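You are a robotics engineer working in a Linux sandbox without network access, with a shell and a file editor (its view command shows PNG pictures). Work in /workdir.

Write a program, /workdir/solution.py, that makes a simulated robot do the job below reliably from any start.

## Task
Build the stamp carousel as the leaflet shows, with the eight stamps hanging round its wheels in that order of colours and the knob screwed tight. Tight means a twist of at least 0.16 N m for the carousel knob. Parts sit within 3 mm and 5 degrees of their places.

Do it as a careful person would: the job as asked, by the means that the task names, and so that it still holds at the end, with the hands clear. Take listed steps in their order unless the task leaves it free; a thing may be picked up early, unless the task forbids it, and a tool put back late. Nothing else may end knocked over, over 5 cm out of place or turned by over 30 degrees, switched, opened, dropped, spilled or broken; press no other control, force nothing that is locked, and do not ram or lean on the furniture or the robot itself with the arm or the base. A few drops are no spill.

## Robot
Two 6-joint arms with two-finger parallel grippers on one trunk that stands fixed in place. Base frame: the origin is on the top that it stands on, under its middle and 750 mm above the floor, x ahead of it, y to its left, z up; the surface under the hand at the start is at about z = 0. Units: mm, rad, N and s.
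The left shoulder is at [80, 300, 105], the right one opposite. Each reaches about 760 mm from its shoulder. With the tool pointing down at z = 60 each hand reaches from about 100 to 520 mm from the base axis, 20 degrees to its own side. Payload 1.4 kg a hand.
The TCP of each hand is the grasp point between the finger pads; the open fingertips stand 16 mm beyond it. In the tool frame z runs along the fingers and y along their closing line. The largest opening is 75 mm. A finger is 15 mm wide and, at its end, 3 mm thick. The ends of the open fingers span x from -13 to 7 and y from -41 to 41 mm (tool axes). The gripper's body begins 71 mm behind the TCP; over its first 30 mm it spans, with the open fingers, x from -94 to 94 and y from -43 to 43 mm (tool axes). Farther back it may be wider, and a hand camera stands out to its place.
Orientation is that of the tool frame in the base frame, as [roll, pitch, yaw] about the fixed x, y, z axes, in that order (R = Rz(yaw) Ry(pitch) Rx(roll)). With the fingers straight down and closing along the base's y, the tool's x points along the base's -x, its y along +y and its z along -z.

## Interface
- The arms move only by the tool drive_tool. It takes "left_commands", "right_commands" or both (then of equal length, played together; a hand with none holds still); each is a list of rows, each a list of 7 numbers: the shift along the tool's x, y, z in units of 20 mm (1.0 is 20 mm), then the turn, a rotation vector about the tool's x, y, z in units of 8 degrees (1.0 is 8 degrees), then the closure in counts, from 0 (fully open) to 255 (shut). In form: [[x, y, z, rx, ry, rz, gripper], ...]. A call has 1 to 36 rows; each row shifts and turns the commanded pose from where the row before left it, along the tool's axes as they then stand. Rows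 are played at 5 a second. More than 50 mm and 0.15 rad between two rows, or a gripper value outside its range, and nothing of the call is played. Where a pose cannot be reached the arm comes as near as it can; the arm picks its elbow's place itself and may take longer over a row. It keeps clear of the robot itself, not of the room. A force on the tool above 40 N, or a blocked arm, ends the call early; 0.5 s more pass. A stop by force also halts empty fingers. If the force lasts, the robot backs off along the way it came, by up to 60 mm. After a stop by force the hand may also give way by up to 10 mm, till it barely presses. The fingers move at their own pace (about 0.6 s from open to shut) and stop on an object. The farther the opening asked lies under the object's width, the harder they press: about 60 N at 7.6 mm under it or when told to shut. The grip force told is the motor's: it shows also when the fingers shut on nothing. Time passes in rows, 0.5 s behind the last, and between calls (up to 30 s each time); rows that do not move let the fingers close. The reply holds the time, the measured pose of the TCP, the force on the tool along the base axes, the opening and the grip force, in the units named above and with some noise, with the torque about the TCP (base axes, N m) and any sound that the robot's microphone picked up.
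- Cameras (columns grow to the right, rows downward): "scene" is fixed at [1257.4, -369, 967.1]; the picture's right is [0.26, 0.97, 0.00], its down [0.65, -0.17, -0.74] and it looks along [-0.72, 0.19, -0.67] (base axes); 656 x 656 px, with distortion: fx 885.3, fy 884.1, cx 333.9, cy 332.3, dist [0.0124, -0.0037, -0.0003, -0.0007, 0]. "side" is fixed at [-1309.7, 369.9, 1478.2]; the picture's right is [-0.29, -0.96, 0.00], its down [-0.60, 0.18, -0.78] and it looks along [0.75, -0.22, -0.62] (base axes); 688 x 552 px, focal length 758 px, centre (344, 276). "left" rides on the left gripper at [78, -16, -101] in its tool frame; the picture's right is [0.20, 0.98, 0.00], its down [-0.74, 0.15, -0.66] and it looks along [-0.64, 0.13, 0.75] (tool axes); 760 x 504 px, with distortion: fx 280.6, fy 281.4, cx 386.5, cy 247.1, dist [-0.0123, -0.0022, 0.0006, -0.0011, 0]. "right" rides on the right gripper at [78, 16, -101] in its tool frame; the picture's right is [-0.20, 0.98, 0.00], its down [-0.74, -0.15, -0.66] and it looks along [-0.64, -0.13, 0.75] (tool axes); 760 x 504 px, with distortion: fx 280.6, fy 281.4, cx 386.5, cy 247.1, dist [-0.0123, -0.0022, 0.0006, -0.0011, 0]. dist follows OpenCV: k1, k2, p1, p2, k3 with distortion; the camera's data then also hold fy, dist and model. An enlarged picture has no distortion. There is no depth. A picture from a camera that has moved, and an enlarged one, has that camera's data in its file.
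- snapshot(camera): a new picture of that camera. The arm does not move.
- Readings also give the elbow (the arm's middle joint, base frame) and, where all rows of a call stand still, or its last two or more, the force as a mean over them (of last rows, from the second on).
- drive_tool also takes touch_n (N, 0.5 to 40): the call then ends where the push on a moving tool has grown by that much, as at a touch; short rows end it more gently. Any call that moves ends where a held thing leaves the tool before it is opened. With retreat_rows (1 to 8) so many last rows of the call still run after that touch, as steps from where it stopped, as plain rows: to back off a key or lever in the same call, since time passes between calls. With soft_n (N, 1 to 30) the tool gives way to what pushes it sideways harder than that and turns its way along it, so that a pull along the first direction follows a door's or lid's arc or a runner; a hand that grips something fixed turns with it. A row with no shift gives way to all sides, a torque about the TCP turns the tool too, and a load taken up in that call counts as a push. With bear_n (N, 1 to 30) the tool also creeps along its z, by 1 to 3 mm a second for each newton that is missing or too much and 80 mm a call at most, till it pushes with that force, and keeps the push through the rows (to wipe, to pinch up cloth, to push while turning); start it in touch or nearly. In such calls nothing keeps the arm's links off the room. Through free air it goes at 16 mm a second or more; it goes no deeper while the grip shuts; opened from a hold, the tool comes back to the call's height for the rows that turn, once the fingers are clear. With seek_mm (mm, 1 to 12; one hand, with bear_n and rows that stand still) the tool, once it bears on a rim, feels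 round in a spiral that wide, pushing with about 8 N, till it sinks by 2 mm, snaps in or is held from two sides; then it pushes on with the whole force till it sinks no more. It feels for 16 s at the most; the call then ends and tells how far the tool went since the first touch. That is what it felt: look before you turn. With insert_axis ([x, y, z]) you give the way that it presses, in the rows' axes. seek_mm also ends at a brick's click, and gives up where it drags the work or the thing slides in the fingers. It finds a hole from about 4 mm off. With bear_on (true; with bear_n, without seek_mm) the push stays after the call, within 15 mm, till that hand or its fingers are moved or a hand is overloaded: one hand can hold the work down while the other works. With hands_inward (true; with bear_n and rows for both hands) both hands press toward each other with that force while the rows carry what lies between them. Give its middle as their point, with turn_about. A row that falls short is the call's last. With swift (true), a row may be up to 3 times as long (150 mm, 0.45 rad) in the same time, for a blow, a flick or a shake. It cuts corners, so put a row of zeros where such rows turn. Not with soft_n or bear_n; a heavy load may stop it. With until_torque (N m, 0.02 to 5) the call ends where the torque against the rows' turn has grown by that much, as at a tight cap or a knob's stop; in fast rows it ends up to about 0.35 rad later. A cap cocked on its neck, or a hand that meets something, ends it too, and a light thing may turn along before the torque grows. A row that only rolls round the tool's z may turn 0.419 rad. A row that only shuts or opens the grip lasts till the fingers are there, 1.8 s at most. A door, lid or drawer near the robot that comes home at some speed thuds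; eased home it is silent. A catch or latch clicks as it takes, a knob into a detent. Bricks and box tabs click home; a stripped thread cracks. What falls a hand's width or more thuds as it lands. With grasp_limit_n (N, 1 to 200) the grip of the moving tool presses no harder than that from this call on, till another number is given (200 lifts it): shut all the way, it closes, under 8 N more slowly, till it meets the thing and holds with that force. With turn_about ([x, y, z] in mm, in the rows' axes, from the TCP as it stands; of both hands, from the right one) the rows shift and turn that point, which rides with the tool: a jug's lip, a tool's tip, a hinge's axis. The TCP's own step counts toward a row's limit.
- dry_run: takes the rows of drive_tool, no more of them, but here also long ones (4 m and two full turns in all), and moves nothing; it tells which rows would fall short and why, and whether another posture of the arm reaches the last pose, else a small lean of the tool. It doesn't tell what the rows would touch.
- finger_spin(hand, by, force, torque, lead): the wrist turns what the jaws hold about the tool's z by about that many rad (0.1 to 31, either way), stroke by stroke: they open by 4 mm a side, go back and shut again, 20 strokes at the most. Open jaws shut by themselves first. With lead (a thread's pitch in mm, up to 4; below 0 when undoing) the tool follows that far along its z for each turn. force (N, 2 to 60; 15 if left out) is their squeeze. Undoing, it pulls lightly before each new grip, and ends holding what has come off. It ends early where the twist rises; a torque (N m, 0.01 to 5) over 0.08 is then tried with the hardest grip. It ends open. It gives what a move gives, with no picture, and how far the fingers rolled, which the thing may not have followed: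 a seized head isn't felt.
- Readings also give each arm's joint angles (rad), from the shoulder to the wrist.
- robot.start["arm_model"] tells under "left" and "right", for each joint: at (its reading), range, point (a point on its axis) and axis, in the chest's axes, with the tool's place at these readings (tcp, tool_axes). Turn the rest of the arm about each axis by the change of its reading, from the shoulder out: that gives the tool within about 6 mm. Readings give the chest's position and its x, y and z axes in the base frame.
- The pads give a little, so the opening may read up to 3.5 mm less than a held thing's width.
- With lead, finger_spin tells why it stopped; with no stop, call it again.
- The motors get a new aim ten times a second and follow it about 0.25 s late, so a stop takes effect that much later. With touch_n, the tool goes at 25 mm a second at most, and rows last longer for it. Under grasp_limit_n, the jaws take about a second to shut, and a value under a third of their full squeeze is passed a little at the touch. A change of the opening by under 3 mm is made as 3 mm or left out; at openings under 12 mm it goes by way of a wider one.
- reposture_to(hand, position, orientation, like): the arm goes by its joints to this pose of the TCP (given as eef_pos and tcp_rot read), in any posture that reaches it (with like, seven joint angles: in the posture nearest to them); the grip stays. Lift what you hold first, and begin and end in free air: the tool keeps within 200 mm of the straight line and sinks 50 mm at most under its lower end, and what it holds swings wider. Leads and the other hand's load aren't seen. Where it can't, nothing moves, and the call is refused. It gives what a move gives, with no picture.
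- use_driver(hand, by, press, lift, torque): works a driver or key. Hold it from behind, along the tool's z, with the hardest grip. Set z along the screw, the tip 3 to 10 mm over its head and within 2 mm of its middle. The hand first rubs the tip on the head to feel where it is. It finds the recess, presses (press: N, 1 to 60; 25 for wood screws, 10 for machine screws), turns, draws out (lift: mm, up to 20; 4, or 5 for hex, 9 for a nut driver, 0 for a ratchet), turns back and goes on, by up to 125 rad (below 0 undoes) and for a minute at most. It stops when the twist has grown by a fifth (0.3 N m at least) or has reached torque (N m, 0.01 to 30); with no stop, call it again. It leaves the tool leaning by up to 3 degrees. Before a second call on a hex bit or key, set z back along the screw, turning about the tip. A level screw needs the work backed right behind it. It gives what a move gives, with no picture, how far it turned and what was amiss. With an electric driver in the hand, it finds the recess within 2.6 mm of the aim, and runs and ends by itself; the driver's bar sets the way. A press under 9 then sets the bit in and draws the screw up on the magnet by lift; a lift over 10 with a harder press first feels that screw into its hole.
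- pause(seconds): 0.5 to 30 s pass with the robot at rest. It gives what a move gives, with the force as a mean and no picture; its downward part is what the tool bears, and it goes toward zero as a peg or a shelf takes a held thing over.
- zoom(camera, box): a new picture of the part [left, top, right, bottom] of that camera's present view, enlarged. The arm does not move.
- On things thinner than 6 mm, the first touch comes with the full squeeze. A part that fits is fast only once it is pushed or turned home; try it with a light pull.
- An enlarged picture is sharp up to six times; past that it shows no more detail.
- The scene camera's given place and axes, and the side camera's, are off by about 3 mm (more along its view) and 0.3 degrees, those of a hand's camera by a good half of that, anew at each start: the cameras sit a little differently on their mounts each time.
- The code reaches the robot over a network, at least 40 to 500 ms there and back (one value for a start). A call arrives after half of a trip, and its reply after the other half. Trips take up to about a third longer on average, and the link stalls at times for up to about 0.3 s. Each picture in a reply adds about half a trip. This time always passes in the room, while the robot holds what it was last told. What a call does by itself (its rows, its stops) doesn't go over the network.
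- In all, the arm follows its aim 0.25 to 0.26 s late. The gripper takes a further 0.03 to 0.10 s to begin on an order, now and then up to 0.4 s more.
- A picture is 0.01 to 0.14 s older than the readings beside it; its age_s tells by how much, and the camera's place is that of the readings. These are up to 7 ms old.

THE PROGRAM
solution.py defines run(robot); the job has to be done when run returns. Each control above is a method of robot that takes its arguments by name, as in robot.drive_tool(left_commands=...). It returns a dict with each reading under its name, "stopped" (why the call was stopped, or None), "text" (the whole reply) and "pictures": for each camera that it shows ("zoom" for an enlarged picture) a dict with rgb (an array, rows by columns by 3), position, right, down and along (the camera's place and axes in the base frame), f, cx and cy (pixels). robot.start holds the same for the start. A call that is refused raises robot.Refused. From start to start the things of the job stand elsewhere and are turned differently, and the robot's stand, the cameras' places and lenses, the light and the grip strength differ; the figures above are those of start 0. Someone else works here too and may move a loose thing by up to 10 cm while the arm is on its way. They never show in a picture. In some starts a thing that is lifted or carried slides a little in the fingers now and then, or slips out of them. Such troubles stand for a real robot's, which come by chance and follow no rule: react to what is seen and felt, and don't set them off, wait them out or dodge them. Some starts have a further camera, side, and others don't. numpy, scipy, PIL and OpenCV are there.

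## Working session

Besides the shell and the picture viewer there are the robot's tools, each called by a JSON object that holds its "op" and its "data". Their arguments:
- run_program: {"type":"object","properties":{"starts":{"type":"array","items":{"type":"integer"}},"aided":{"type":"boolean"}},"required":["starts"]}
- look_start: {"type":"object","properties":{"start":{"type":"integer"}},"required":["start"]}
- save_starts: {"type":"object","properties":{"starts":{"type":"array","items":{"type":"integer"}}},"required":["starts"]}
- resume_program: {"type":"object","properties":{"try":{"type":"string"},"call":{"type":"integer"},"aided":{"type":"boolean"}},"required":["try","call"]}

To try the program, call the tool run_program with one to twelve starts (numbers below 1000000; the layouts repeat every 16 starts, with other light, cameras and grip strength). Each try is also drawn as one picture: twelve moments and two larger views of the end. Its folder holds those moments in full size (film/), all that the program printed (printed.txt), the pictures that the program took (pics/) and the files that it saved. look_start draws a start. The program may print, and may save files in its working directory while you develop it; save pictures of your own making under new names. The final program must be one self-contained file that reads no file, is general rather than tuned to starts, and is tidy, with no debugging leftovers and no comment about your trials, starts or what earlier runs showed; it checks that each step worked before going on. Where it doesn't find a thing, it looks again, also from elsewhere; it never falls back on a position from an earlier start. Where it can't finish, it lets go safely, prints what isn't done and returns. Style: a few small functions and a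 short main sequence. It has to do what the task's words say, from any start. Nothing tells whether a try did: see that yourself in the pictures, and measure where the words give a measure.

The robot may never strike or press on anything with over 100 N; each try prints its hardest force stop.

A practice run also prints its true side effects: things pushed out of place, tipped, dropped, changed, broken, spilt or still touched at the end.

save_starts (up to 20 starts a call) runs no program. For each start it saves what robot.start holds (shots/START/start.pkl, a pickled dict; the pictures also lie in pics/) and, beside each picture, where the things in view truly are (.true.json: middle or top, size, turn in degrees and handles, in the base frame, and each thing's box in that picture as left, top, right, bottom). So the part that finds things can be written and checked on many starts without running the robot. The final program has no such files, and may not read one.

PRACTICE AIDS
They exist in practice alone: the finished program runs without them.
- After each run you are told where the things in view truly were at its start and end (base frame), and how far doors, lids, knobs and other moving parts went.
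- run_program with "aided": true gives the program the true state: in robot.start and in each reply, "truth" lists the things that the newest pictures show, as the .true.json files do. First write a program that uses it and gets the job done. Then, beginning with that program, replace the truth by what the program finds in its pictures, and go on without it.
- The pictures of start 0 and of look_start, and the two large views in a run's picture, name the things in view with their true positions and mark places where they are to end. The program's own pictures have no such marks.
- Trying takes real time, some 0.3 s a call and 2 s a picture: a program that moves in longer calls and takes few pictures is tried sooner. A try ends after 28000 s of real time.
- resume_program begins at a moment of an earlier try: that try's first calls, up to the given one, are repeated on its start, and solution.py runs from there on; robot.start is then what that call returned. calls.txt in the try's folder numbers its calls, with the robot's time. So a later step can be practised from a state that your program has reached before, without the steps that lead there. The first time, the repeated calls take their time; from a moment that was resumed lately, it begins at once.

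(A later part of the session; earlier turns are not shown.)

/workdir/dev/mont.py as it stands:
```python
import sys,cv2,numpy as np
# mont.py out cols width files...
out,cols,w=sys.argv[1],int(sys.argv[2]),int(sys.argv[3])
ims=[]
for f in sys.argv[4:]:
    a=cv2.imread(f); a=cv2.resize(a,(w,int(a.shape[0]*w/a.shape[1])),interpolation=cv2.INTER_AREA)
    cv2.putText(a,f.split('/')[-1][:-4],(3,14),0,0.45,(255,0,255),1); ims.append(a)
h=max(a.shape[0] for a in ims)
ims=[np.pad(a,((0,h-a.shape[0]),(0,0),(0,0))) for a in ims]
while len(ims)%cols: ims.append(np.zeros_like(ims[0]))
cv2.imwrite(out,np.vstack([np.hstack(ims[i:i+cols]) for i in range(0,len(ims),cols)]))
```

```bash
cd /workdir; cat /tmp/m0.txt /tmp/m1.txt; for r in 068_start9020 068_start10009; do echo == $r; grep -n -B14 -A3 TROUBLE runs/$r/debug.txt | cut -c1-230; done
```

```text
6 [351. -51.] tub:r13 lar:l14 bla:l17 red:r17 blu:r17 yel:l18 gre:r19 tub:r13 sma:r-26 ora:r17 pur:r17 whi:r18 kno:r*46 stroke 13 129 s
8 [365. -43.] tub:r15 lar:r14 yel:r17 blu:l17 gre:r18 red:r20 bla:l*39 tub:r13 sma:r-27 ora:r17 pur:r17 whi:r21 kno:r38 stroke 13 163 s
10 [378. 160.] tub:l13 lar:l14 red:l17 gre:r17 yel:l18 bla:l19 blu:l*46 tub:l15 sma:l-26 whi:r17 pur:l18 ora:l19 kno:l22 stroke 13 140 s
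12 [335.   8.] tub:r16 lar:l14 red:r17 blu:r17 bla:r17 yel:l18 gre:r*48 tub:r14 sma:r-27 pur:l17 ora:r17 whi:l17 kno:r23 stroke 13 122 s
14 [352. -30.] tub:r15 lar:r13 yel:l17 blu:l17 red:r19 gre:r19 bla:l*33 tub:r19 sma:r-27 pur:r17 whi:r17 ora:r*35 kno:r22 stroke 13 334 s
0 [276. -91.] tub:r16 lar:r14 blu:r17 red:r18 yel:r18 gre:r18 bla:r*40 tub:l17 sma:r-27 pur:r17 ora:l17 whi:r18 kno:r22 stroke 13 580 s
2 [314. -82.] tub:r15 lar:r14 red:r17 blu:r17 yel:r18 gre:r19 bla:r24 tub:r*38 sma:r-27 ora:r17 pur:r17 whi:r17 kno:r41 stroke 13 401 s
4 [238.  46.] tub:l14 lar:l14 red:r17 blu:r17 bla:l18 yel:l18 gre:l20 tub:l15 sma:r-26 pur:r17 whi:r19 ora:r20 kno:r23 stroke 13 454 s
6 [447. -26.] tub:r14 lar:r15 blu:r17 red:r17 bla:l18 gre:r18 yel:l23 tub:r14 sma:r-26 ora:l17 pur:r17 whi:r18 kno:r*46 stroke 11 173 s
8 [ 301. -113.] tub:r15 lar:r14 red:r17 blu:r17 yel:l18 gre:r18 bla:l*38 tub:r13 sma:r-26 ora:r17 whi:r17 pur:r18 kno:r38 stroke 13 211 s
10 [281. 152.] tub:l13 lar:l14 red:l17 gre:r18 yel:l19 bla:l20 blu:l*46 tub:l15 sma:l-27 whi:r17 ora:l18 pur:r18 kno:r22 stroke 11 160 s
12 [371. -46.] tub:r16 lar:r15 red:r17 blu:r17 bla:r17 yel:l18 gre:r*49 tub:r14 sma:r-27 pur:l17 ora:r17 whi:l18 kno:r23 stroke 13 138 s
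14 [408.  39.] tub:l15 lar:l14 red:r17 blu:r17 gre:r22 yel:l27 bla:l*34 tub:r19 sma:r-26 pur:r18 whi:r20 ora:r*36 kno:r22 stroke 13 188 s
7 [313.  -4.] tub:r13 lar:l14 red:r17 blu:r17 gre:l18 yel:l18 bla:l*33 tub:r14 sma:r-27 ora:r17 pur:l17 whi:l17 kno:r21 stroke 13 160 s
9 [324. 116.] tub:l14 lar:l14 red:r17 yel:l18 gre:l18 blu:r21 bla:r22 tub:l16 sma:r-25 pur:l17 ora:r17 whi:r18 kno:r22 stroke 13 165 s
11 [358. 186.] tub:l13 lar:l14 blu:l17 gre:r17 yel:l22 bla:l21 red:r*40 tub:l14 sma:l-27 pur:l17 whi:r17 ora:l21 kno:l23 stroke 13 154 s
13 [307. -75.] tub:r15 lar:r14 bla:r17 red:r17 yel:l17 blu:r18 gre:r18 tub:r13 sma:r-26 whi:r17 pur:r22 ora:r*33 kno:r27 stroke 13 147 s
15 [336. -58.] tub:l15 lar:l14 red:r17 yel:l17 bla:l17 blu:r17 gre:r20 tub:r17 sma:r-27 pur:r17 whi:r19 ora:l*33 kno:r21 stroke 13 279 s
1 [262.   3.] tub:r13 lar:l13 red:r17 yel:l18 gre:r19 blu:r20 bla:r*34 tub:r14 sma:r-27 pur:r17 whi:r19 ora:l23 kno:r23 stroke 13 586 s
3 [351.  23.] tub:r14 lar:l13 bla:r17 blu:l17 gre:r18 red:r19 yel:r20 tub:l13 sma:r-27 ora:l17 pur:r17 whi:r18 kno:r22 stroke 13 360 s
5 [461. -40.] tub:r14 lar:r16 blu:r17 red:r17 gre:r17 bla:l21 yel:l29 tub:r14 sma:r-26 whi:r18 pur:r23 ora:r*32 kno:r22 stroke 11 391 s
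7 [228.   8.] tub:r13 lar:l14 red:r17 blu:r17 gre:l18 yel:l18 bla:l*34 tub:r14 sma:r-27 pur:l17 whi:l17 ora:l18 kno:r21 stroke 13 242 s
9 [368.  47.] tub:l14 lar:l14 red:r17 yel:l18 gre:l18 blu:r21 bla:r22 tub:l16 sma:r-26 ora:r17 pur:l17 whi:r17 kno:r22 stroke 13 164 s
11 [390. 244.] tub:l13 lar:l14 blu:l17 gre:r17 yel:l22 bla:l21 red:r*40 tub:l14 sma:l-27 pur:l17 whi:l17 ora:l24 kno:l23 stroke 13 194 s
13 [344. -24.] tub:r15 lar:r14 blu:r17 gre:r17 bla:l17 yel:r19 red:r19 tub:r13 sma:r-26 whi:r17 pur:r17 ora:r*32 kno:r28 stroke 13 155 s
15 [ 266. -111.] tub:l15 lar:l14 yel:l17 bla:l17 red:r18 blu:r18 gre:r20 tub:r17 sma:r-26 pur:r17 whi:r23 ora:l*33 kno:r21 stroke 13 151 s
== 068_start9020
374-  crept 2 2 [ 0.11  0.48 -0.26]
375-   outline points 266
376-spot right [0.83] [ 0.41  0.65 -0.45] in hand [-23.61   0.01  45.2 ] [0.9]
377-  crept 5 5 [-0.27 -0.17 -0.32]
378-   outline points 316
379-spot right [0.85] [ 0.16 -0.16 -0.24] in hand [-25.33  -0.07  13.13] [0.83]
380-gripped right 28.9 30 22.8 off [ 0.19  1.2  -1.13]
381-load right 0.89 [ 0.26  1.58 -0.29] [-0.24 -0.52  0.79]
382-route right 1 69.79
383-route right 2 55.37
384-load right 0.86 [-0.    0.03  0.2 ] [-0.    0.45 -0.08]
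385-route left 1 75.4
386-   outline points 144
387-spot left [0.25] [12.96 24.57  6.52] in hand [12.78 32.16 93.78] [0.1  0.12 0.17 0.   0.02]
388:TROUBLE a part is not where it was 542
389-=== state trouble0 call 542 time 934.4 932.2 real 1589
390-route right 2 51.68
391-route left 1 75.4
392-carousel [-32 -12   0] 0.65
393-measure left [0.16 0.   0.   0.  ] [2.03] [ 3.8  7.1 -4.4  0.3  0.6  0. ] [0. 0. 0. 0. 0. 0.]
394-   truth 
395-AGAIN [np.float64(0.15948275862068967), np.float64(0.3613053613053613)]
396-measure left [0.18 0.   0.   0.  ] [1.27] [  4.7   3.4 -21.5   1.2  -0.4   0. ] [0. 0. 0. 0. 0. 0.]
397-   truth 
398:TROUBLE the carousel is not where it was 551
399-=== state trouble1 call 551 time 943.4 940.2 real 1612
400-route left 1 81.43
401-route right 1 87.57
== 068_start10009
511-measure right [0.89 0.75 0.   0.  ] [-0.06] [-0.15] [ 0.4  0.1  0.4 -0.1  0.2 -0. ] [-0.1  5.2 -7.9 -0.4  0.6  0.1]
512-   truth 
513-   CHECK white 0.84 0.69 [-0.07  0.17  0.24] [0.47 0.64 0.03]
514-route right 1 38.68
515-=== state 13 call 711 time 942.3 994.2 real 1717
516-plan knob 21.86 right (16, 28) 45.0 20.0 False
517-route right 2 35.96
518-route right 2 35.96
519-   outline points 101
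520-spot right [0.97 0.57] [-2.13  0.89 -3.37] in hand [ 7.06  2.76 95.09] []
521-route right 1 41.8
522-  crept 2 2 [ 0.9  -0.07 -0.54]
523-   outline points 165
524-spot right [0.1] [ 1.43 -4.69  3.62] in hand [ 0.21 -5.43 41.03] []
525:TROUBLE a part is not where it was 721
526-=== state trouble0 call 721 time 942.3 1008.9 real 1734
527-route right 1 36.47
528-route left 1 86.74
```

```bash
cd /workdir && sed -n 355,420p runs/068_start9020/debug.txt | cut -c1-200; ls runs/068_start9020/dbg | awk '{print}' | sed -n 1,400p | tr '\n' ' ' | cut -c1-3000; cat src/99_debug.py | sed -n 1,50p
```

```text
before the slot [28.47  0.66  8.09]
  crept 2 2 [-0.64  0.35  0.1 ]
  crept 2 2 [ 0.45 -0.15 -0.01]
  crept 3 3 [ 0.62 -0.27  0.72]
measure left [0.78 0.84 0.84 0.56] [-0.1  0.1  0.3  0.3 -0.  -0.1] [0.38] [ 0.  -0.   0.6  0.1  0.   0. ] [-0.7 -1.1 -7.2  0.4  1.3  1.3]
   truth 
in the slot 0.54 0.25 5.91 [ 0.61 -0.27  0.71]
  crept 2 3 [-1.24  0.4  -0.35]
measure left [0.83 0.84 0.   0.  ] [-0.56] [ 1.5  1.8 -0.7 -0.1  0.1  0. ] [-2.4 -2.9 -7.1  0.2  1.5  1.4]
   truth 
   CHECK yellow 0.95 0.79 [0.04 0.16 0.14] [ 0.09 -0.71  0.31]
route left 1 54.74
=== state 07 call 518 time 883.5 819.3 real 1516
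plan green 35.89 right (9, 30) 100.0 367.8 False
route right 1 77.41
route right 1 77.41
   outline points 188
spot right [0.86 0.38] [ 4.78  1.59 -2.04] in hand [-24.13   4.97  96.76] [1.]
route right 1 72.59
  crept 2 2 [ 0.11  0.48 -0.26]
   outline points 266
spot right [0.83] [ 0.41  0.65 -0.45] in hand [-23.61   0.01  45.2 ] [0.9]
  crept 5 5 [-0.27 -0.17 -0.32]
   outline points 316
spot right [0.85] [ 0.16 -0.16 -0.24] in hand [-25.33  -0.07  13.13] [0.83]
gripped right 28.9 30 22.8 off [ 0.19  1.2  -1.13]
load right 0.89 [ 0.26  1.58 -0.29] [-0.24 -0.52  0.79]
route right 1 69.79
route right 2 55.37
load right 0.86 [-0.    0.03  0.2 ] [-0.    0.45 -0.08]
route left 1 75.4
   outline points 144
spot left [0.25] [12.96 24.57  6.52] in hand [12.78 32.16 93.78] [0.1  0.12 0.17 0.   0.02]
TROUBLE a part is not where it was 542
=== state trouble0 call 542 time 934.4 932.2 real 1589
route right 2 51.68
route left 1 75.4
carousel [-32 -12   0] 0.65
measure left [0.16 0.   0.   0.  ] [2.03] [ 3.8  7.1 -4.4  0.3  0.6  0. ] [0. 0. 0. 0. 0. 0.]
   truth 
AGAIN [np.float64(0.15948275862068967), np.float64(0.3613053613053613)]
measure left [0.18 0.   0.   0.  ] [1.27] [  4.7   3.4 -21.5   1.2  -0.4   0. ] [0. 0. 0. 0. 0. 0.]
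   truth 
TROUBLE the carousel is not where it was 551
=== state trouble1 call 551 time 943.4 940.2 real 1612
route left 1 81.43
route right 1 87.57
carousel [32 16  0] 0.95
measure left [0.82 0.82 0.   0.  ] [-3.39] [ 1.4 -1.6 -5.9  1.2 -0.1  0. ] [-1.1 -4.8  3.6 -1.3  1.   0.9]
   truth 
   CHECK red 0.92 0.92 [-1.07 -1.56  0.33] [ 0.12  0.16 -0.01]
   CHECK black 0.87 0.88 [ 0.56 -0.55  0.33] [-1.84 -2.55 -0.07]
   CHECK blue 0.95 0.92 [ 0.83 -0.59 -0.25] [-0.3   0.09 -0.01]
   CHECK yellow 0.91 0.77 [0.25 0.2  0.08] [ 0.01 -1.09 -0.03]
route left 1 81.34
route right 1 87.56
load right 0.76 [-1.77 -0.19  3.15] [ 0.06  0.34 -0.46]
route right 2 31.9
route right 2 31.9
  crept 8 8 [-0.1  -0.18 -2.28]
route right 1 38.57
measure right [0.8  0.82 0.   0.  ] [1.23] [-2.9 -2.5 -1.2  0.1  0.7 -0. ] [ 2.8  3.6 -5.3  1.3 -0.6 -1.2]
   truth 
   CHECK red 0.92 0.94 [ 1.2   1.11 -1.54] [ 0.28  0.1  -0.03]
   CHECK black 0.87 0.85 [ 2.79  2.18 -1.49] [-1.63 -2.57 -0.02]
   CHECK blue 0.92 0.95 [ 3.    2.09 -2.08] [-0.12  0.08 -0.03]
001_glance.jpg 002_glance.jpg 003_bearings.jpg 004_bearings.jpg 005_bearings.jpg 006_bearings.jpg 007_bearings.jpg 008_bearings.jpg 009_bearings.jpg 010_bearings.jpg 011_glance.jpg 012_glance.jpg 013_glance.jpg 014_bearings.jpg 015_bearings.jpg 016_bearings.jpg 017_bearings.jpg 018_bearings.jpg 019_bearings.jpg 020_bearings.jpg 021_bearings.jpg 022_glance.jpg 023_glance.jpg 024_glance.jpg 025_bearings.jpg 026_bearings.jpg 027_bearings.jpg 028_bearings.jpg 029_bearings.jpg 030_bearings.jpg 031_bearings.jpg 032_bearings.jpg 033_survey.jpg 034_survey.jpg 035_survey.jpg 036_survey.jpg 037_survey.jpg 038_survey.jpg 039_survey.jpg 040_survey.jpg 041_survey.jpg 042_survey.jpg 043_survey.jpg 044_survey.jpg 045_survey.jpg 046_survey.jpg 047_survey.jpg 048_survey.jpg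 049_survey.jpg 050_survey.jpg 051_survey.jpg 052_survey.jpg 053_survey.jpg 054_survey.jpg 055_survey.jpg 056_survey.jpg 057_spot.jpg 058_spot.jpg 059_spot.jpg 060_load.jpg 061_measure.jpg 062_measure.jpg 063_measure.jpg 064_measure.jpg 065_measure.jpg 066_measure.jpg 067_measure.jpg 068_measure.jpg 069_measure.jpg 070_measure.jpg 071_spot.jpg 072_spot.jpg 073_spot.jpg 074_load.jpg 075_measure.jpg 076_measure.jpg 077_measure.jpg 078_measure.jpg 079_measure.jpg 080_measure.jpg 081_measure.jpg 082_measure.jpg 083_spot.jpg 084_spot.jpg 085_spot.jpg 086_load.jpg 087_measure.jpg 088_measure.jpg 089_measure.jpg 090_measure.jpg 091_measure.jpg 092_measure.jpg 093_measure.jpg 094_measure.jpg 095_spot.jpg 096_spot.jpg 097_spot.jpg 098_load.jpg 099_measure.jpg 100_measure.jpg 101_measure.jpg 102_measure.jpg 103_measure.jpg 104_measure.jpg 105_measure.jpg 106_measure.jpg 107_spot.jpg 108_spot.jpg 109_spot.jpg 110_load.jpg 111_measure.jpg 112_measure.jpg 113_measure.jpg 114_measure.jpg 115_measure.jpg 116_measure.jpg 117_measure.jpg 118_measure.jpg 119_spot.jpg 120_spot.jpg 121_spot.jpg 122_load.jpg 123_measure.jpg 124_measure.jpg 125_measure.jpg 126_measure.jpg 127_measure.jpg 128_measure.jpg 129_measure.jpg 130_measure.jpg 131_spot.jpg 132_spot.jpg 133_spot.jpg 134_load.jpg 135_load.jpg 136_spot.jpg 137_measure.jpg 138_measure.jpg 139_measure.jpg 140_measure.jpg 141_measure.jpg 142_measure.jpg 143_load.jpg 144_measure.jpg 145_measure.jpg 146_survey.jpg 147_survey.jpg 148_survey.jpg 149_survey.jpg 150_survey.jpg 151_survey.jpg 152_survey.jpg 153_survey.jpg 154_survey.jpg 155_survey.jpg 156_survey.jpg 157_survey.jpg 158_spot.jpg 159_spot.jpg 160_spot.jpg 161_load.jpg 162_load.jpg 163_spot.jpg 164_spot.jpg 165_spot.jpg 166_load.jpg 167_measure.jpg 168_measure.jpg 169_measure.jpg 170_measure.jpg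 171_measure.jpg 172_measure.jpg 173_measure.jpg 174_measure.jpg 175_spot.jpg 176_spot.jpg 177_spot.jpg 178_load.jpg 179_measure.jpg 180_measure.jpg 181_measure.jpg 182_measure.jpg 183_measure.jpg 184_measure.jpg 185_measure.jpg 186_measure.jpg 187_measure.jpg 188_measure.jpg 189_spot.jpg 190_spot.jpg 191_spot.jpg 192_load.jpg 193_measure.jpg 194_measure.jpg 195_measure.jpg 196_measure.jpg 197_measure.jpg 198_measure.
import pickle, time, os
np.set_printoptions(precision=2, suppress=True, linewidth=170)
_LOG = []


def debug(*a, quiet=False):
    with open("debug.txt", "a") as f:
        print(*[round(float(x), 2) if isinstance(x, (float, np.floating)) else x for x in a], file=f)


def draw(view, parts, name=None, in_front=(), im=None, col=(255, 0, 255)):
    if im is None:
        im = view.rgb[..., ::-1].copy()
        im[~view.mask] = im[~view.mask] * 0.8 + [40, 0, 0]
    for part in parts:
        for u in view.px(view.outline(part, [*parts, *in_front], 5)[0]) if part else ():
            cv2.circle(im, tuple(int(x * 16) for x in u), 12, col, -1, cv2.LINE_AA, 4)
    if name:
        os.makedirs("dbg", exist_ok=True)
        _LOG.append(name)
        cv2.imwrite(f"dbg/{len(_LOG):03d}_{name.replace(' ', '_')}.jpg", im)
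    return im


def near_foot(reply):
    """The truth of what is on or near the carousel."""
    ts = reply.get("truth") or []
    foot = [t for t in ts if "foot" in t["name"]]
    return " ".join(f"{t['name'].split()[0]}{[int(v) for v in t['centre']]}t{t.get('tilt')}y{t['yaw']:.0f}" for t in ts if foot and norm(np.subtract(t["centre"], foot[0]["centre"])[:2]) < 110 and "board" not in t["name"])


class Counted:
    """The robot, with its calls counted and its newest truth kept."""

    def __init__(self, robot, first=0):
        self.robot, self.start, self.calls, self.last = robot, robot.start, first, robot.start
        self.Refused = robot.Refused

    def __getattr__(self, name):
        def call(**kw):
            self.calls += 1
            reply = getattr(self.robot, name)(**kw)
            if reply.get("pictures"):
                self.last = reply
            if name == "drive_tool":
                for line in reply["text"].splitlines():
                    if "sound" in line or "heard" in line or "microphone" in line:
                        debug("SOUND", self.calls, line)
            return reply
        return call
```

```bash
cd /workdir/runs/068_start9020/dbg && python3 /workdir/dev/mont.py /tmp/a.jpg 3 500 135_load.jpg 136_spot.jpg 137_measure.jpg 138_measure.jpg 141_measure.jpg 142_measure.jpg; cd ../../068_start10009/dbg; ls | grep -n spot | tail -8; cat ../../068_start9020/calls.txt | sed -n 535,556p
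```

```text
163:163_spot.jpg
164:164_spot.jpg
165:165_spot.jpg
175:175_spot.jpg
176:176_spot.jpg
193:193_spot.jpg
194:194_spot.jpg
195:195_spot.jpg
535 912.8 s drive_tool
536 914.0 s drive_tool
537 914.1 s zoom
538 920.9 s drive_tool
539 932.2 s drive_tool
540 932.3 s zoom
541 934.4 s drive_tool
542 934.5 s zoom
543 940.2 s drive_tool
544 941.4 s drive_tool
545 943.4 s drive_tool
546 943.5 s zoom
547 943.7 s zoom
548 945.5 s zoom
549 945.8 s zoom
550 946.8 s zoom
551 947.0 s zoom
552 949.1 s drive_tool
553 950.1 s drive_tool
554 951.2 s drive_tool
555 951.3 s zoom
556 951.5 s zoom
```

View /tmp/a.jpg

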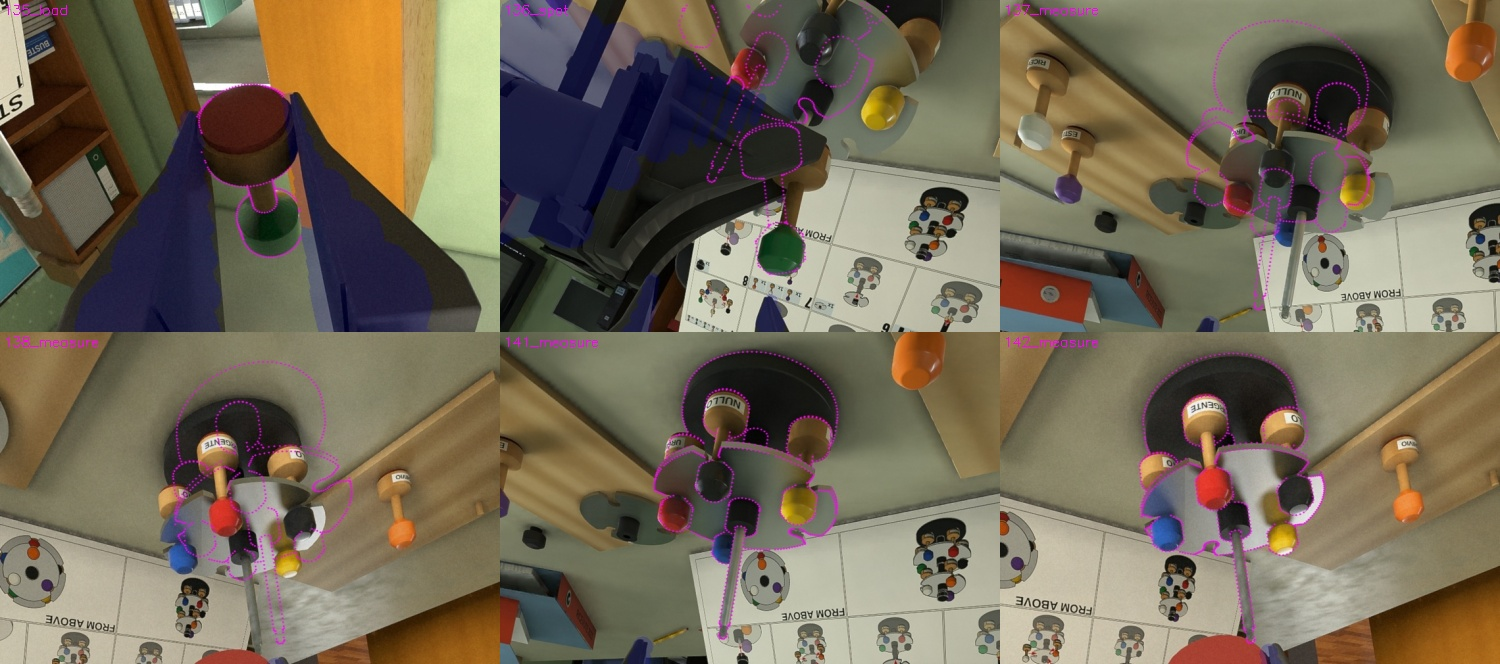

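```bash
cd /workdir && cat src/55_calibrate.py; grep -v "^route\|outline\|crept" runs/068_start9020/debug.txt | sed -n 1,60p | cut -c1-220; for r in runs/068_*; do echo $r; grep "stayed\|first sight" $r/debug.txt | cut -c1-200; done
```

```text
# ---------------------------------------------------------------- calibration

# Expected size and spread of an arm's errors: joint offsets, shift of its base, shift and turn of its camera.
ERROR_MEAN = np.r_[np.array([0, 0.3, -0.2, 0, 0, 0]) * DEG, np.zeros(9)]
ERROR_SIGMA = np.r_[np.array([0.4, 0.5, 0.4, 4, 2, 2.5]) * DEG, [30] * 3, 1.2, 1.2, 1.5, [0.2 * DEG] * 3]


def sighting(arm, view, foot):
    return arm, arm.q, apply(inv(view.pose), [foot.at(0), foot.at(ROD_TOP)])


def rod_ends(seen):
    arm, q, ends = seen
    return apply(arm.pose(q) @ arm.mount, ends)


def calibrate(arms, sightings):
    """Sets the arms' errors so that all sightings of the rod show one upright rod on the table; returns its place."""
    def misfits(x):
        gauge = []
        for arm, error in zip(arms, x[2:].reshape(2, -1) * ERROR_SIGMA + ERROR_MEAN):
            arm.offsets, arm.shift, arm.mount = error[:6], error[6:9], arm.told_mount @ twist(error[9:], np.zeros(3))
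            usual = tool([300, 300 * arm.side, 130], 0, 0)
            gauge += [*(arm.pose(inverse(arm.side, usual)) - usual)[:3, 3] / 4]
        rods = [rod_ends(seen) - [[*x[:2], 0], [*x[:2], ROD_TOP]] for seen in sightings]
        return np.r_[np.ravel(rods) / 1.5, x[2:], gauge]

    x = least_squares(misfits, np.r_[300, np.zeros(31)]).x
    worst = abs(misfits(x)[:6 * len(sightings)]).reshape(-1, 6).max(1)
    debug("calibrated", x[:2], worst, *(arm.offsets / DEG for arm in arms))  # DEBUG
    if worst.max() > 5 and len(sightings) > 2:
        del sightings[worst.argmax()]
        return calibrate(arms, sightings)
    return np.array([*x[:2], 0])
first sight [np.float64(0.8952380952380953), np.float64(0.8514851485148515)]
calibrated [333.27   0.08] [0.2] [-0.    0.19 -0.26 -6.04 -0.81  0.71] [-0.    0.3  -0.2   0.06 -0.   -0.  ]
calibrated [333.48   1.03] [0.44 0.4 ] [-0.01  0.1  -0.26 -5.84 -0.84  0.53] [-0.    0.3  -0.2   0.06  0.    0.  ]
calibrated [337.54   1.74] [0.48 0.44 0.32] [-0.01  0.26 -0.24 -6.09 -1.72 -0.24] [-0.    0.3  -0.2   0.06  0.    0.  ]
calibrated [337.78   2.38] [0.52 0.92 0.39 1.06] [-0.08  0.54 -0.19 -6.56 -1.41 -0.42] [ 0.    0.3  -0.2   0.06 -0.    0.  ]
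calibrated [338.16   3.48] [0.49 0.87 0.54 0.85 1.22] [-0.11  0.53 -0.16 -6.57 -1.42 -0.37] [ 0.    0.3  -0.2   0.06 -0.    0.  ]
calibrated [339.31   6.43] [0.57 0.75 0.65 0.9  1.16 0.32] [-0.01  0.48 -0.17 -6.53 -1.39 -0.42] [ 0.03  0.27 -0.22  2.88  0.79  0.51]
calibrated [336.29   9.29] [0.62 0.74 0.73 0.9  1.14 0.9  0.68] [-0.08  0.44 -0.22 -6.44 -1.32 -0.43] [-0.1   0.54 -0.21  2.29 -0.35 -0.85]
calibrated [336.78   7.39] [0.58 0.76 0.67 0.88 1.17 1.97 0.87 1.2 ] [-0.09  0.47 -0.2  -6.48 -1.35 -0.41] [-0.09  0.41 -0.33  2.77 -0.49 -0.48]
calibrated [336.62   7.83] [0.59 0.76 0.68 0.88 1.16 2.13 1.03 1.   1.08] [-0.09  0.46 -0.21 -6.47 -1.35 -0.41] [-0.11  0.57 -0.31  2.63 -0.46 -0.59]
stayed 0.93 [[16.6  21.69 -2.7 ]
 [17.72 21.47 -2.71]]
calibrated [333.27   0.08] [0.2] [-0.    0.19 -0.26 -6.04 -0.81  0.71] [-0.    0.3  -0.2   0.06 -0.   -0.  ]
first sight [np.float64(0.9285714285714286), np.float64(0.8947368421052632)]
calibrated [338.53   8.55] [0.45] [-0.    0.1  -0.28 -6.06 -1.06  0.78] [-0.    0.3  -0.2   0.06  0.   -0.  ]
calibrated [330.44   7.16] [3.17 2.94] [-0.07 -0.24 -0.36 -5.42 -0.21  1.48] [-0.    0.3  -0.2   0.06  0.   -0.  ]
calibrated [334.44   4.96] [3.48 2.27 1.19] [-0.06  0.2  -0.2  -6.21 -1.26  0.51] [-0.    0.3  -0.2   0.06  0.   -0.  ]
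calibrated [335.36   3.91] [3.86 2.01 1.31 0.8 ] [-0.02  0.16 -0.15 -6.22 -1.28  0.56] [-0.    0.3  -0.2   0.06  0.   -0.  ]
calibrated [335.62   3.21] [4.06 1.98 1.14 0.77 0.97] [-0.    0.2  -0.14 -6.22 -1.33  0.64] [ 0.    0.3  -0.2   0.06 -0.   -0.  ]
calibrated [337.33   6.44] [4.14 1.93 1.26 0.82 1.04 0.29] [ 0.13  0.15 -0.15 -6.19 -1.3   0.58] [ 0.05  0.17 -0.25  2.86  0.58  0.09]
calibrated [335.2    8.68] [4.14 1.88 1.32 0.85 1.1  0.37 0.69] [ 0.08  0.12 -0.19 -6.12 -1.24  0.57] [-0.03  0.39 -0.2   2.39 -0.32 -0.98]
calibrated [334.92   7.  ] [4.11 1.91 1.27 0.83 1.07 1.43 1.04 1.05] [ 0.04  0.15 -0.18 -6.15 -1.26  0.6 ] [-0.06  0.26 -0.29  2.83 -0.6  -0.76]
calibrated [334.77   7.43] [4.11 1.9  1.28 0.84 1.08 1.61 1.22 0.85 1.02] [ 0.04  0.14 -0.18 -6.14 -1.26  0.6 ] [-0.08  0.41 -0.28  2.69 -0.57 -0.84]
stayed 0.9 [[15.36 14.88 -4.39]
 [14.64 14.44 -4.39]]
calibrated [338.53   8.55] [0.45] [-0.    0.1  -0.28 -6.06 -1.06  0.78] [-0.    0.3  -0.2   0.06  0.   -0.  ]
first sight [np.float64(0.9344262295081968), np.float64(0.8958333333333334)]
calibrated [336.95   3.79] [0.13] [-0.    0.22 -0.25 -6.03 -0.87  0.73] [ 0.    0.3  -0.2   0.06 -0.    0.  ]
calibrated [326.69   1.8 ] [1.46 1.52] [-0.04 -0.09 -0.3  -5.51  0.43  2.2 ] [-0.    0.3  -0.2   0.06 -0.    0.  ]
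calibrated [336.46   4.16] [1.67 1.49 0.49] [-0.04  0.28 -0.25 -6.1  -1.56  0.24] [-0.    0.3  -0.2   0.06  0.   -0.  ]
calibrated [336.37   3.73] [1.51 1.65 0.59 0.51] [-0.07  0.38 -0.24 -6.34 -1.33  0.17] [-0.    0.3  -0.2   0.06  0.   -0.  ]
calibrated [336.7    3.58] [1.53 1.52 0.7  0.56 0.8 ] [-0.07  0.44 -0.23 -6.38 -1.36  0.27] [-0.    0.3  -0.2   0.06  0.    0.  ]
calibrated [337.79   6.25] [1.52 1.49 0.67 0.61 0.8  0.32] [ 0.02  0.4  -0.24 -6.34 -1.34  0.23] [ 0.03  0.15 -0.23  2.83  0.64  0.35]
calibrated [336.15   8.18] [1.52 1.44 0.73 0.62 0.83 0.58 0.78] [-0.01  0.37 -0.27 -6.29 -1.29  0.22] [-0.04  0.37 -0.15  2.41 -0.22 -0.73]
calibrated [335.3    6.96] [1.53 1.45 0.7  0.59 0.83 0.9  1.22 0.8 ] [-0.07  0.39 -0.27 -6.3  -1.3   0.25] [-0.1   0.23 -0.19  2.77 -0.57 -0.66]
calibrated [335.18   7.13] [1.53 1.45 0.7  0.59 0.83 1.03 1.35 0.67 0.86] [-0.07  0.39 -0.27 -6.29 -1.3   0.25] [-0.11  0.29 -0.17  2.71 -0.54 -0.76]
calibrated [335.11   9.56] [1.56 1.41 0.82 0.72 0.91 1.09 1.57 1.05 1.46 0.41 0.24 1.09 1.12] [-0.02  0.32 -0.28 -6.19 -1.31  0.12] [-0.28  0.65 -0.08  2.58 -0.75 -0.28]
candidates 22.0 (0, np.float64(11.0)) [0.97 0.37 0.23 0.19 0.08 0.25]
candidates 22.0 (0, np.float64(11.0)) [0.98 0.16 0.27 0.3  0.28 0.15]
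candidates 69.0 (0, np.float64(34.5)) [0.93 0.93 0.93 0.88 0.85 0.82 0.68 0.28 0.31 0.3  0.2  0.32 0.35]
candidates 69.0 (1.631882850614698, 13.8) [0.12 0.04 0.76 0.46 0.4  0.29 0.34 0.24 0.33 0.32 0.28 0.36 0.18 0.1 ]
leaning [0.83 0.84 0.74 0.71 0.43 0.39 0.35 0.36 0.36 0.32 0.2  0.31 0.36 0.42 0.26 0.27]
candidates 55.0 (0, np.float64(27.5)) [0.95 0.79 0.17 0.31 0.26 0.3  0.03]
candidates 55.0 (1.5707963267948966, 9) [0.51 0.26 0.27 0.27 0.34 0.18]
leaning [0.81 0.85 0.49 0.5  0.32 0.4  0.15 0.29 0.29 0.28 0.26 0.34 0.3  0.28]
candidates 24.0 (0, np.float64(12.0)) [1.   0.38 0.04 0.3  0.14 0.48]
candidates 22.0 (0, np.float64(11.0)) [0.97 0.34 0.05 0.07 0.07 0.21]
candidates 22.0 (0, np.float64(11.0)) [0.98 0.39 0.33 0.15 0.27 0.05]
candidates 69.0 (0, np.float64(34.5)) [0.93 0.95 0.93 0.88 0.9  0.93 0.79 0.48 0.32 0.18 0.23 0.06 0.3 ]
candidates 69.0 (1.631882850614698, 13.8) [0.36 0.4  0.24 0.36 0.48 0.8  0.12 0.05 0.08 0.01 0.6  0.5  0.34 0.37]
leaning [0.79 0.79 0.25 0.54 0.25 0.25 0.81 0.46 0.32 0.42 0.41 0.29 0.38 0.45]
candidates 55.0 (0, np.float64(27.5)) [0.91 0.76 0.15 0.34 0.14 0.19 0.24]
candidates 55.0 (1.5707963267948966, 9) [0.5  0.45 0.57 0.1  0.19 0.18]
leaning [0.92 0.92 0.54 0.54 0.28 0.69 0.34 0.5  0.32 0.41 0.5  0.33 0.27 0.27]
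candidates 24.0 (0, np.float64(12.0)) [1.   0.6  0.66 0.31 0.05 0.27]
found large wheel [398.31 187.04  14.2 ] [-0. -0.  1.] 0.97
found small wheel [ 404.02 -216.35   14.4 ] [0. 0. 1.] 0.98
found orange [269.51 163.42  37.78] [ 0. -0.  1.] 0.95
found purple [ 255.34 -233.07   40.66] [0. 0. 1.] 0.93
found white [ 190.57 -166.49   40.14] [0. 0. 1.] 0.93
runs/068_start10004
first sight [np.float64(0.848), np.float64(0.8288288288288288)]
stayed 0.87 [[-0.09 -0.43 -0.39]
runs/068_start10009
first sight [np.float64(0.8666666666666667), np.float64(0.926605504587156)]
stayed 0.91 [[ 0.6  -5.71  2.44]
runs/068_start10011
first sight [np.float64(0.8796992481203008), np.float64(0.8787878787878788)]
stayed 0.95 [[ 1.41  1.03 -1.31]
runs/068_start10013
first sight [np.float64(0.8584070796460177), np.float64(0.916030534351145)]
stayed 0.93 [[ 2.23 -1.5  -0.04]
runs/068_start9020
first sight [np.float64(0.8952380952380953), np.float64(0.8514851485148515)]
stayed 0.93 [[16.6  21.69 -2.7 ]
first sight [np.float64(0.9285714285714286), np.float64(0.8947368421052632)]
stayed 0.9 [[15.36 14.88 -4.39]
first sight [np.float64(0.9344262295081968), np.float64(0.8958333333333334)]
runs/068_start9021
first sight [np.float64(0.7863247863247863), np.float64(0.9541984732824428)]
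stayed 0.95 [[ 0.65 -1.5   0.92]
```

```bash
cd /workdir && cat src/40_vision.py
```

```text
# ---------------------------------------------------------------- pictures

BLUR = 0.5          # by about so many pixels blur makes a dark part look thinner
TRUST = 0.3         # neighbouring edge points err alike, so each counts for less than one
LEVELS = np.sqrt(np.arange(256, dtype=np.float32) + 6) * 16     # a scale of brightness on which the grain is even


def camera_pose(picture):
    return frame(rot(rotvec(np.array([picture["right"], picture["down"], picture["along"]]).T)), picture["position"])


class View:
    """A picture with its camera. It is masked where the hand shows, and the other arm if that is nearer than depth."""

    def __init__(self, picture, pose, own_balls, other_balls, depth):
        self.rgb, self.pose = picture["rgb"], pose
        self.f, self.centre = picture["f"], np.array([picture["cx"], picture["cy"]])
        self.size = np.array(self.rgb.shape[1::-1])
        self.fields, self.tones = {}, []
        balls = np.vstack([own_balls, other_balls[self.depth(other_balls[:, :3]) < depth]])
        self.mask = ~self.silhouette([[*ball[:3], *unit(ball[:3] - self.eye()), ball[3], 0] for ball in balls], 0.7)

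    def silhouette(self, cylinders, margin=0):
        image = np.zeros(self.rgb.shape[:2], np.uint8)
        circle = np.array([level(a) for a in np.arange(12) * np.pi / 6])
        for *values, radius, half in cylinders:
            centre, axis = np.reshape(values, (2, 3))
            across = unit(np.cross(axis, self.pose[:3, 1] + 0.01))
            rim = centre + (radius + margin) * circle @ [across, np.cross(axis, across), axis]
            ends = np.vstack([rim - (half + margin) * axis, rim + (half + margin) * axis])
            if self.depth(ends).min() > 15:
                cv2.fillConvexPoly(image, cv2.convexHull(self.px(ends).astype(np.int32)), 1)
        return image > 0

    def cover(self, cylinders):
        """Leaves what these cylinders hide out of all further searches."""
        self.mask, self.fields = self.mask & ~self.silhouette(cylinders, 1), {}

    def tone(self, shape):
        """For each pixel, from 0 to 255: whether it is wooden (for a stamp) or black (for the other parts)."""
        if not self.tones:
            smooth = cv2.blur(self.rgb, (3, 3)).astype(np.float32) + 4
            red, green, blue = np.moveaxis(smooth, 2, 0)
            grey = smooth.max(2)
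            small = cv2.resize(grey, None, fx=1 / 12, fy=1 / 12, interpolation=cv2.INTER_AREA)
            around = cv2.resize(cv2.blur(cv2.dilate(small, np.ones((15, 15))), (5, 5)), tuple(self.size))
            wooden = 5 * np.minimum(red - blue, 4 * (red - green)) / red - 0.4
            black = 2.8 - 4 * (2 * grey - smooth.min(2)) / around
            self.tones = [np.uint8(255 * tone.clip(0, 1)) for tone in (black, wooden)]
        return self.tones[shape is STAMP]

    def tone_at(self, shape, points):
        x, y = np.moveaxis(self.px(points).clip(0, self.size - 1).astype(int), -1, 0)
        return self.tone(shape)[y, x] / 255

    def eye(self):
        return self.pose[:3, 3]

    def depth(self, points):
        return (points - self.eye()) @ self.pose[:3, 2]

    def px(self, points):
        local = (np.asarray(points, float) - self.eye()) @ self.pose[:3, :3]
        return self.f * local[..., :2] / np.maximum(local[..., 2:], 1) + self.centre

    def sees(self, points):
        u = self.px(points)
        inside = ((u > 3) & (u < self.size - 4)).all(-1)
        u = np.where(inside[..., None], u, 0).astype(int)
        return inside & self.mask[u[..., 1], u[..., 0]]

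    def normals(self, points, tangents):
        t = unit(self.px(points + 0.01 * tangents) - self.px(points) + 1e-12)
        return np.c_[t[:, 1], -t[:, 0]]

    def field(self, blur):
        """The edges as pairs of bytes: vectors of a strength up to 100, at twice their normal's angle."""
        if blur not in self.fields:
            xx = yy = xy = 0
            for channel in cv2.split(self.rgb):
                smooth = cv2.GaussianBlur(cv2.LUT(channel, LEVELS), (0, 0), 1.0)
                gx, gy = cv2.Sobel(smooth, -1, 1, 0) / 8, cv2.Sobel(smooth, -1, 0, 1) / 8
                xx, yy, xy = xx + gx * gx, yy + gy * gy, xy + gx * gy
            z = np.dstack([xx - yy, 2 * xy]) * (self.mask / (xx + yy + 20))[..., None]
            z = cv2.GaussianBlur(z, (0, 0), blur) * max(1, blur / 1.5)
            z[[0, -1]] = z[:, [0, -1]] = 0
            self.fields[blur] = np.rint(100 * z).clip(-127, 127).astype(np.int8).view(np.int16).ravel()
        return self.fields[blur]

    def scores(self, points, tangents, shifts, blur):
        """How well a contour fits the edges, for each of many small shifts (of all its points, or of each)."""
        n = self.normals(points, tangents)
        K = (np.array([[self.f, 0, self.centre[0] + 0.5], [0, self.f, self.centre[1] + 0.5], [0, 0, 1]])
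             @ self.pose[:3, :3].T).astype(np.float32)
        here, there = (points - self.eye()).astype(np.float32) @ K.T, shifts.astype(np.float32) @ K.T
        x, y, depth = (here[:, i] + there[..., i] for i in range(3))
        x, y = (np.clip(u / np.maximum(depth, 1), 0, size - 1).astype(np.int32) for u, size in zip((x, y), self.size))
        wanted = np.c_[n[:, 0] ** 2 - n[:, 1] ** 2, 2 * n[:, 0] * n[:, 1]].astype(np.float32).ravel()
        return self.field(blur).take(y * int(self.size[0]) + x).view(np.int8) @ wanted / (100 * len(n))

    def outline(self, part, others, step_px):
        """The part's edges that neither itself, the others nor the robot hide."""
        eye = apply(inv(part.pose), self.eye())
        points, tangents = part.shape.contour(eye, step_px * norm(eye) / self.f)
        points, tangents = apply(part.pose, points), tangents @ part.pose[:3, :3].T
        seen = self.sees(points)
        for other in others:
            if other is not part and seen.any():
                seen[seen] = ~other.hides(points[seen], self.eye())
        return points[seen], tangents[seen]

    def edges(self, pixels, normals, reach):
        """For each pixel, the way along its normal to the likeliest edge, and that edge's weight."""
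        way = np.arange(-reach - 3, reach + 3.01, 0.5)
        image, rows = cv2.LUT(self.rgb, LEVELS), []
        for aside in (-1.5, 0, 1.5):
            u = (pixels + aside * normals[:, ::-1] * [-1, 1])[:, None] + normals[:, None] * way[:, None]
            rows.append(cv2.remap(image, np.float32(u), None, cv2.INTER_LINEAR, borderMode=cv2.BORDER_REPLICATE))
        slope = 2 * norm(gaussian_filter1d(sum(rows) / 3, 1.6, axis=1, order=1), axis=2)
        askew = norm(gaussian_filter1d(rows[2] - rows[0], 1.6, axis=1), axis=2)[:, 6:-6] / 2
        a, b, c, way = slope[:, 5:-7], slope[:, 6:-6], slope[:, 7:-5], way[6:-6]
        merit = np.sqrt(b) * np.exp(-0.7 * (way / reach) ** 2) * ((b >= a) & (b >= c) & (b > 1.5) & (b > askew))
        best = np.arange(len(pixels)), merit.argmax(1)
        a, b, c = a[best], b[best], c[best]
        peak = way[best[1]] + 0.25 * (a - c) / np.minimum(a - 2 * b + c, -1e-6)
        return peak, (merit[best] > 0) * b ** 2 / (b ** 2 + 16)

    def colour(self, point, radius):
        x, y = self.px(point).clip(0, self.size - 1).astype(int)
        r = max(1, int(radius * self.f / max(self.depth(point), 30)))
        return np.median(self.rgb[max(y - r, 0):y + r + 1, max(x - r, 0):x + r + 1].reshape(-1, 3), axis=0)


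def spread(sigma, axes=np.eye(3)):
    """Three shifts and three turns along the axes, as the columns of a matrix: how far a pose may be off."""
    return np.kron(np.eye(2), axes) * np.maximum(sigma, 1e-6)


@dataclass(eq=False)
class Freedom:
    """How some parts may be off together, in all views or in one: about a centre, by the columns of the doubt."""
    parts: list
    centre: np.ndarray
    doubt: np.ndarray
    view: View = None
    x = np.zeros(6)

    def moves(self, part, view):
        return part in self.parts and self.view in (None, view)


class Fit:
    """Lays the outlines of parts on the edges in pictures, as far as their freedoms allow."""

    def __init__(self, parts):
        self.parts, self.freedoms, self.hits = list(parts), [], {}

    def free(self, *args):
        freedom = Freedom(*args)
        self.freedoms = sorted([*self.freedoms, freedom], key=lambda f: (f.view is not None, len(f.parts)))
        return freedom

    def motion(self, part, view=None, first=0):
        motion = np.eye(4)
        for freedom in self.freedoms[first:]:
            if freedom.moves(part, view):
                motion = twist(freedom.x, freedom.centre) @ motion
        return motion

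    def placed(self, part, view=None):
        return part.moved(self.motion(part, view))

    def pivot(self, freedom, view):
        return apply(self.motion(freedom.parts[0], view, self.freedoms.index(freedom)), freedom.centre)

    def outlines(self, view, parts, step_px):
        """For each of the parts, its edges in the view."""
        placed_now = {part: self.placed(part, view) for part in self.parts}
        return [view.outline(placed_now[part], placed_now.values(), step_px) for part in parts]

    def search(self, freedom, *views):
        """Sets a freedom roughly, within twice its doubt."""
        several_ways = np.sum(norm(freedom.doubt, axis=0) > 1e-5) > 1
        draws = np.random.default_rng(0).uniform(-2, 2, (2500 if several_ways else 100, 6))
        draws[0] = 0
        for blur, width in ((5, 1), (3, 0.35), (1.5, 0.12)):
            x, scores, count = width * draws @ freedom.doubt.T, 0, 0
            for view in views:
                points, tangents = (np.vstack(e) for e in zip(*self.outlines(view, freedom.parts, 7)))
                if len(points) >= 10:
                    some = slice(None, None, len(points) // 300 + 1)
                    shifts = x[:, None, :3] + np.cross(x[:, None, 3:], points[some] - self.pivot(freedom, view))
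                    scores += len(points) * view.scores(points[some], tangents[some], shifts, blur)
                    count += len(points)
            freedom.x = freedom.x + x[np.argmax(scores / max(count, 1) - 0.002 * width ** 2 * (draws ** 2).sum(1))]

    def equations(self, view, part, points, tangents, reach):
        """For each point: how the freedoms move it across its edge, how a wider part does, its misfit and weight."""
        pixels, normals = view.px(points), view.normals(points, tangents)
        pixel = norm(points - view.eye(), axis=1).mean() / view.f
        slack = 1 + 0.15 / pixel
        G = np.stack([((view.px(points + 0.01 * e) - pixels) * normals).sum(1) * 100 for e in (X, Y, Z)], 1) / slack
        J = [f.moves(part, view) * np.c_[G, np.cross(points - self.pivot(f, view), G)] @ f.doubt for f in self.freedoms]
        pose = self.placed(part, view).pose
        outward = unit(apply(inv(pose), points) * [1, 1, 0] + 1e-9) @ pose[:3, :3].T
        way, weight = view.edges(pixels, normals, reach * slack)
        return np.hstack(J), np.hypot(0.15, BLUR * pixel) * (G * outward).sum(1, keepdims=True), way / slack, weight

    def align(self, views):
        """Sets all freedoms finely. A part may look a little wider than it is, so widths say little about depth."""
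        for reach in (5, 3, 2, 2):
            blocks = {(view, part): self.equations(view, part, *edges, reach) for view in views
                      for part, edges in zip(self.parts, self.outlines(view, self.parts, 4)) if len(edges[0]) > 3}
            if not blocks:
                return
            J, wider, way, weight = zip(*blocks.values())
            J, way, weight = np.c_[np.vstack(J), block_diag(*wider)], np.concatenate(way), np.concatenate(weight)
            x = np.r_[np.ravel([np.linalg.solve(f.doubt, f.x) for f in self.freedoms]), np.zeros(len(blocks))]
            step = 0 * x
            for scale in np.maximum(reach / np.array([1.5, 2, 3, 3]), 1.2):
                w = TRUST * weight / (1 + ((way - J @ step) / scale) ** 2) ** 2
                step = np.linalg.solve(J.T @ (J * w[:, None]) + np.eye(len(x)), J.T @ (w * way) - x)
            for i, freedom in enumerate(self.freedoms):
                freedom.x = freedom.x + freedom.doubt @ step[6 * i:6 * i + 6]
        hits = (abs(way - J @ step) < 1) & (weight > 0.2)
        self.hits = dict(zip(blocks, np.split(hits, np.cumsum([len(w) for w in wider]))))

    def share(self, parts, view=None):
        """The share of these parts' outline that lies on edges, in one view or in all."""
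        hits = np.concatenate([[], *(h for (v, p), h in self.hits.items() if p in parts and view in (None, v))])
        return hits.sum() / max(len(hits), 16)


def fit(view, part, doubt, centre=None):
    """The part moved onto its outline in the view, with the share of the outline that fits as its score."""
    fitting = Fit([part])
    fitting.search(fitting.free([part], part.middle() if centre is None else centre, doubt), view)
    fitting.align([view])
    found = fitting.placed(part)
    found.score = fitting.share([part])
    return found
```

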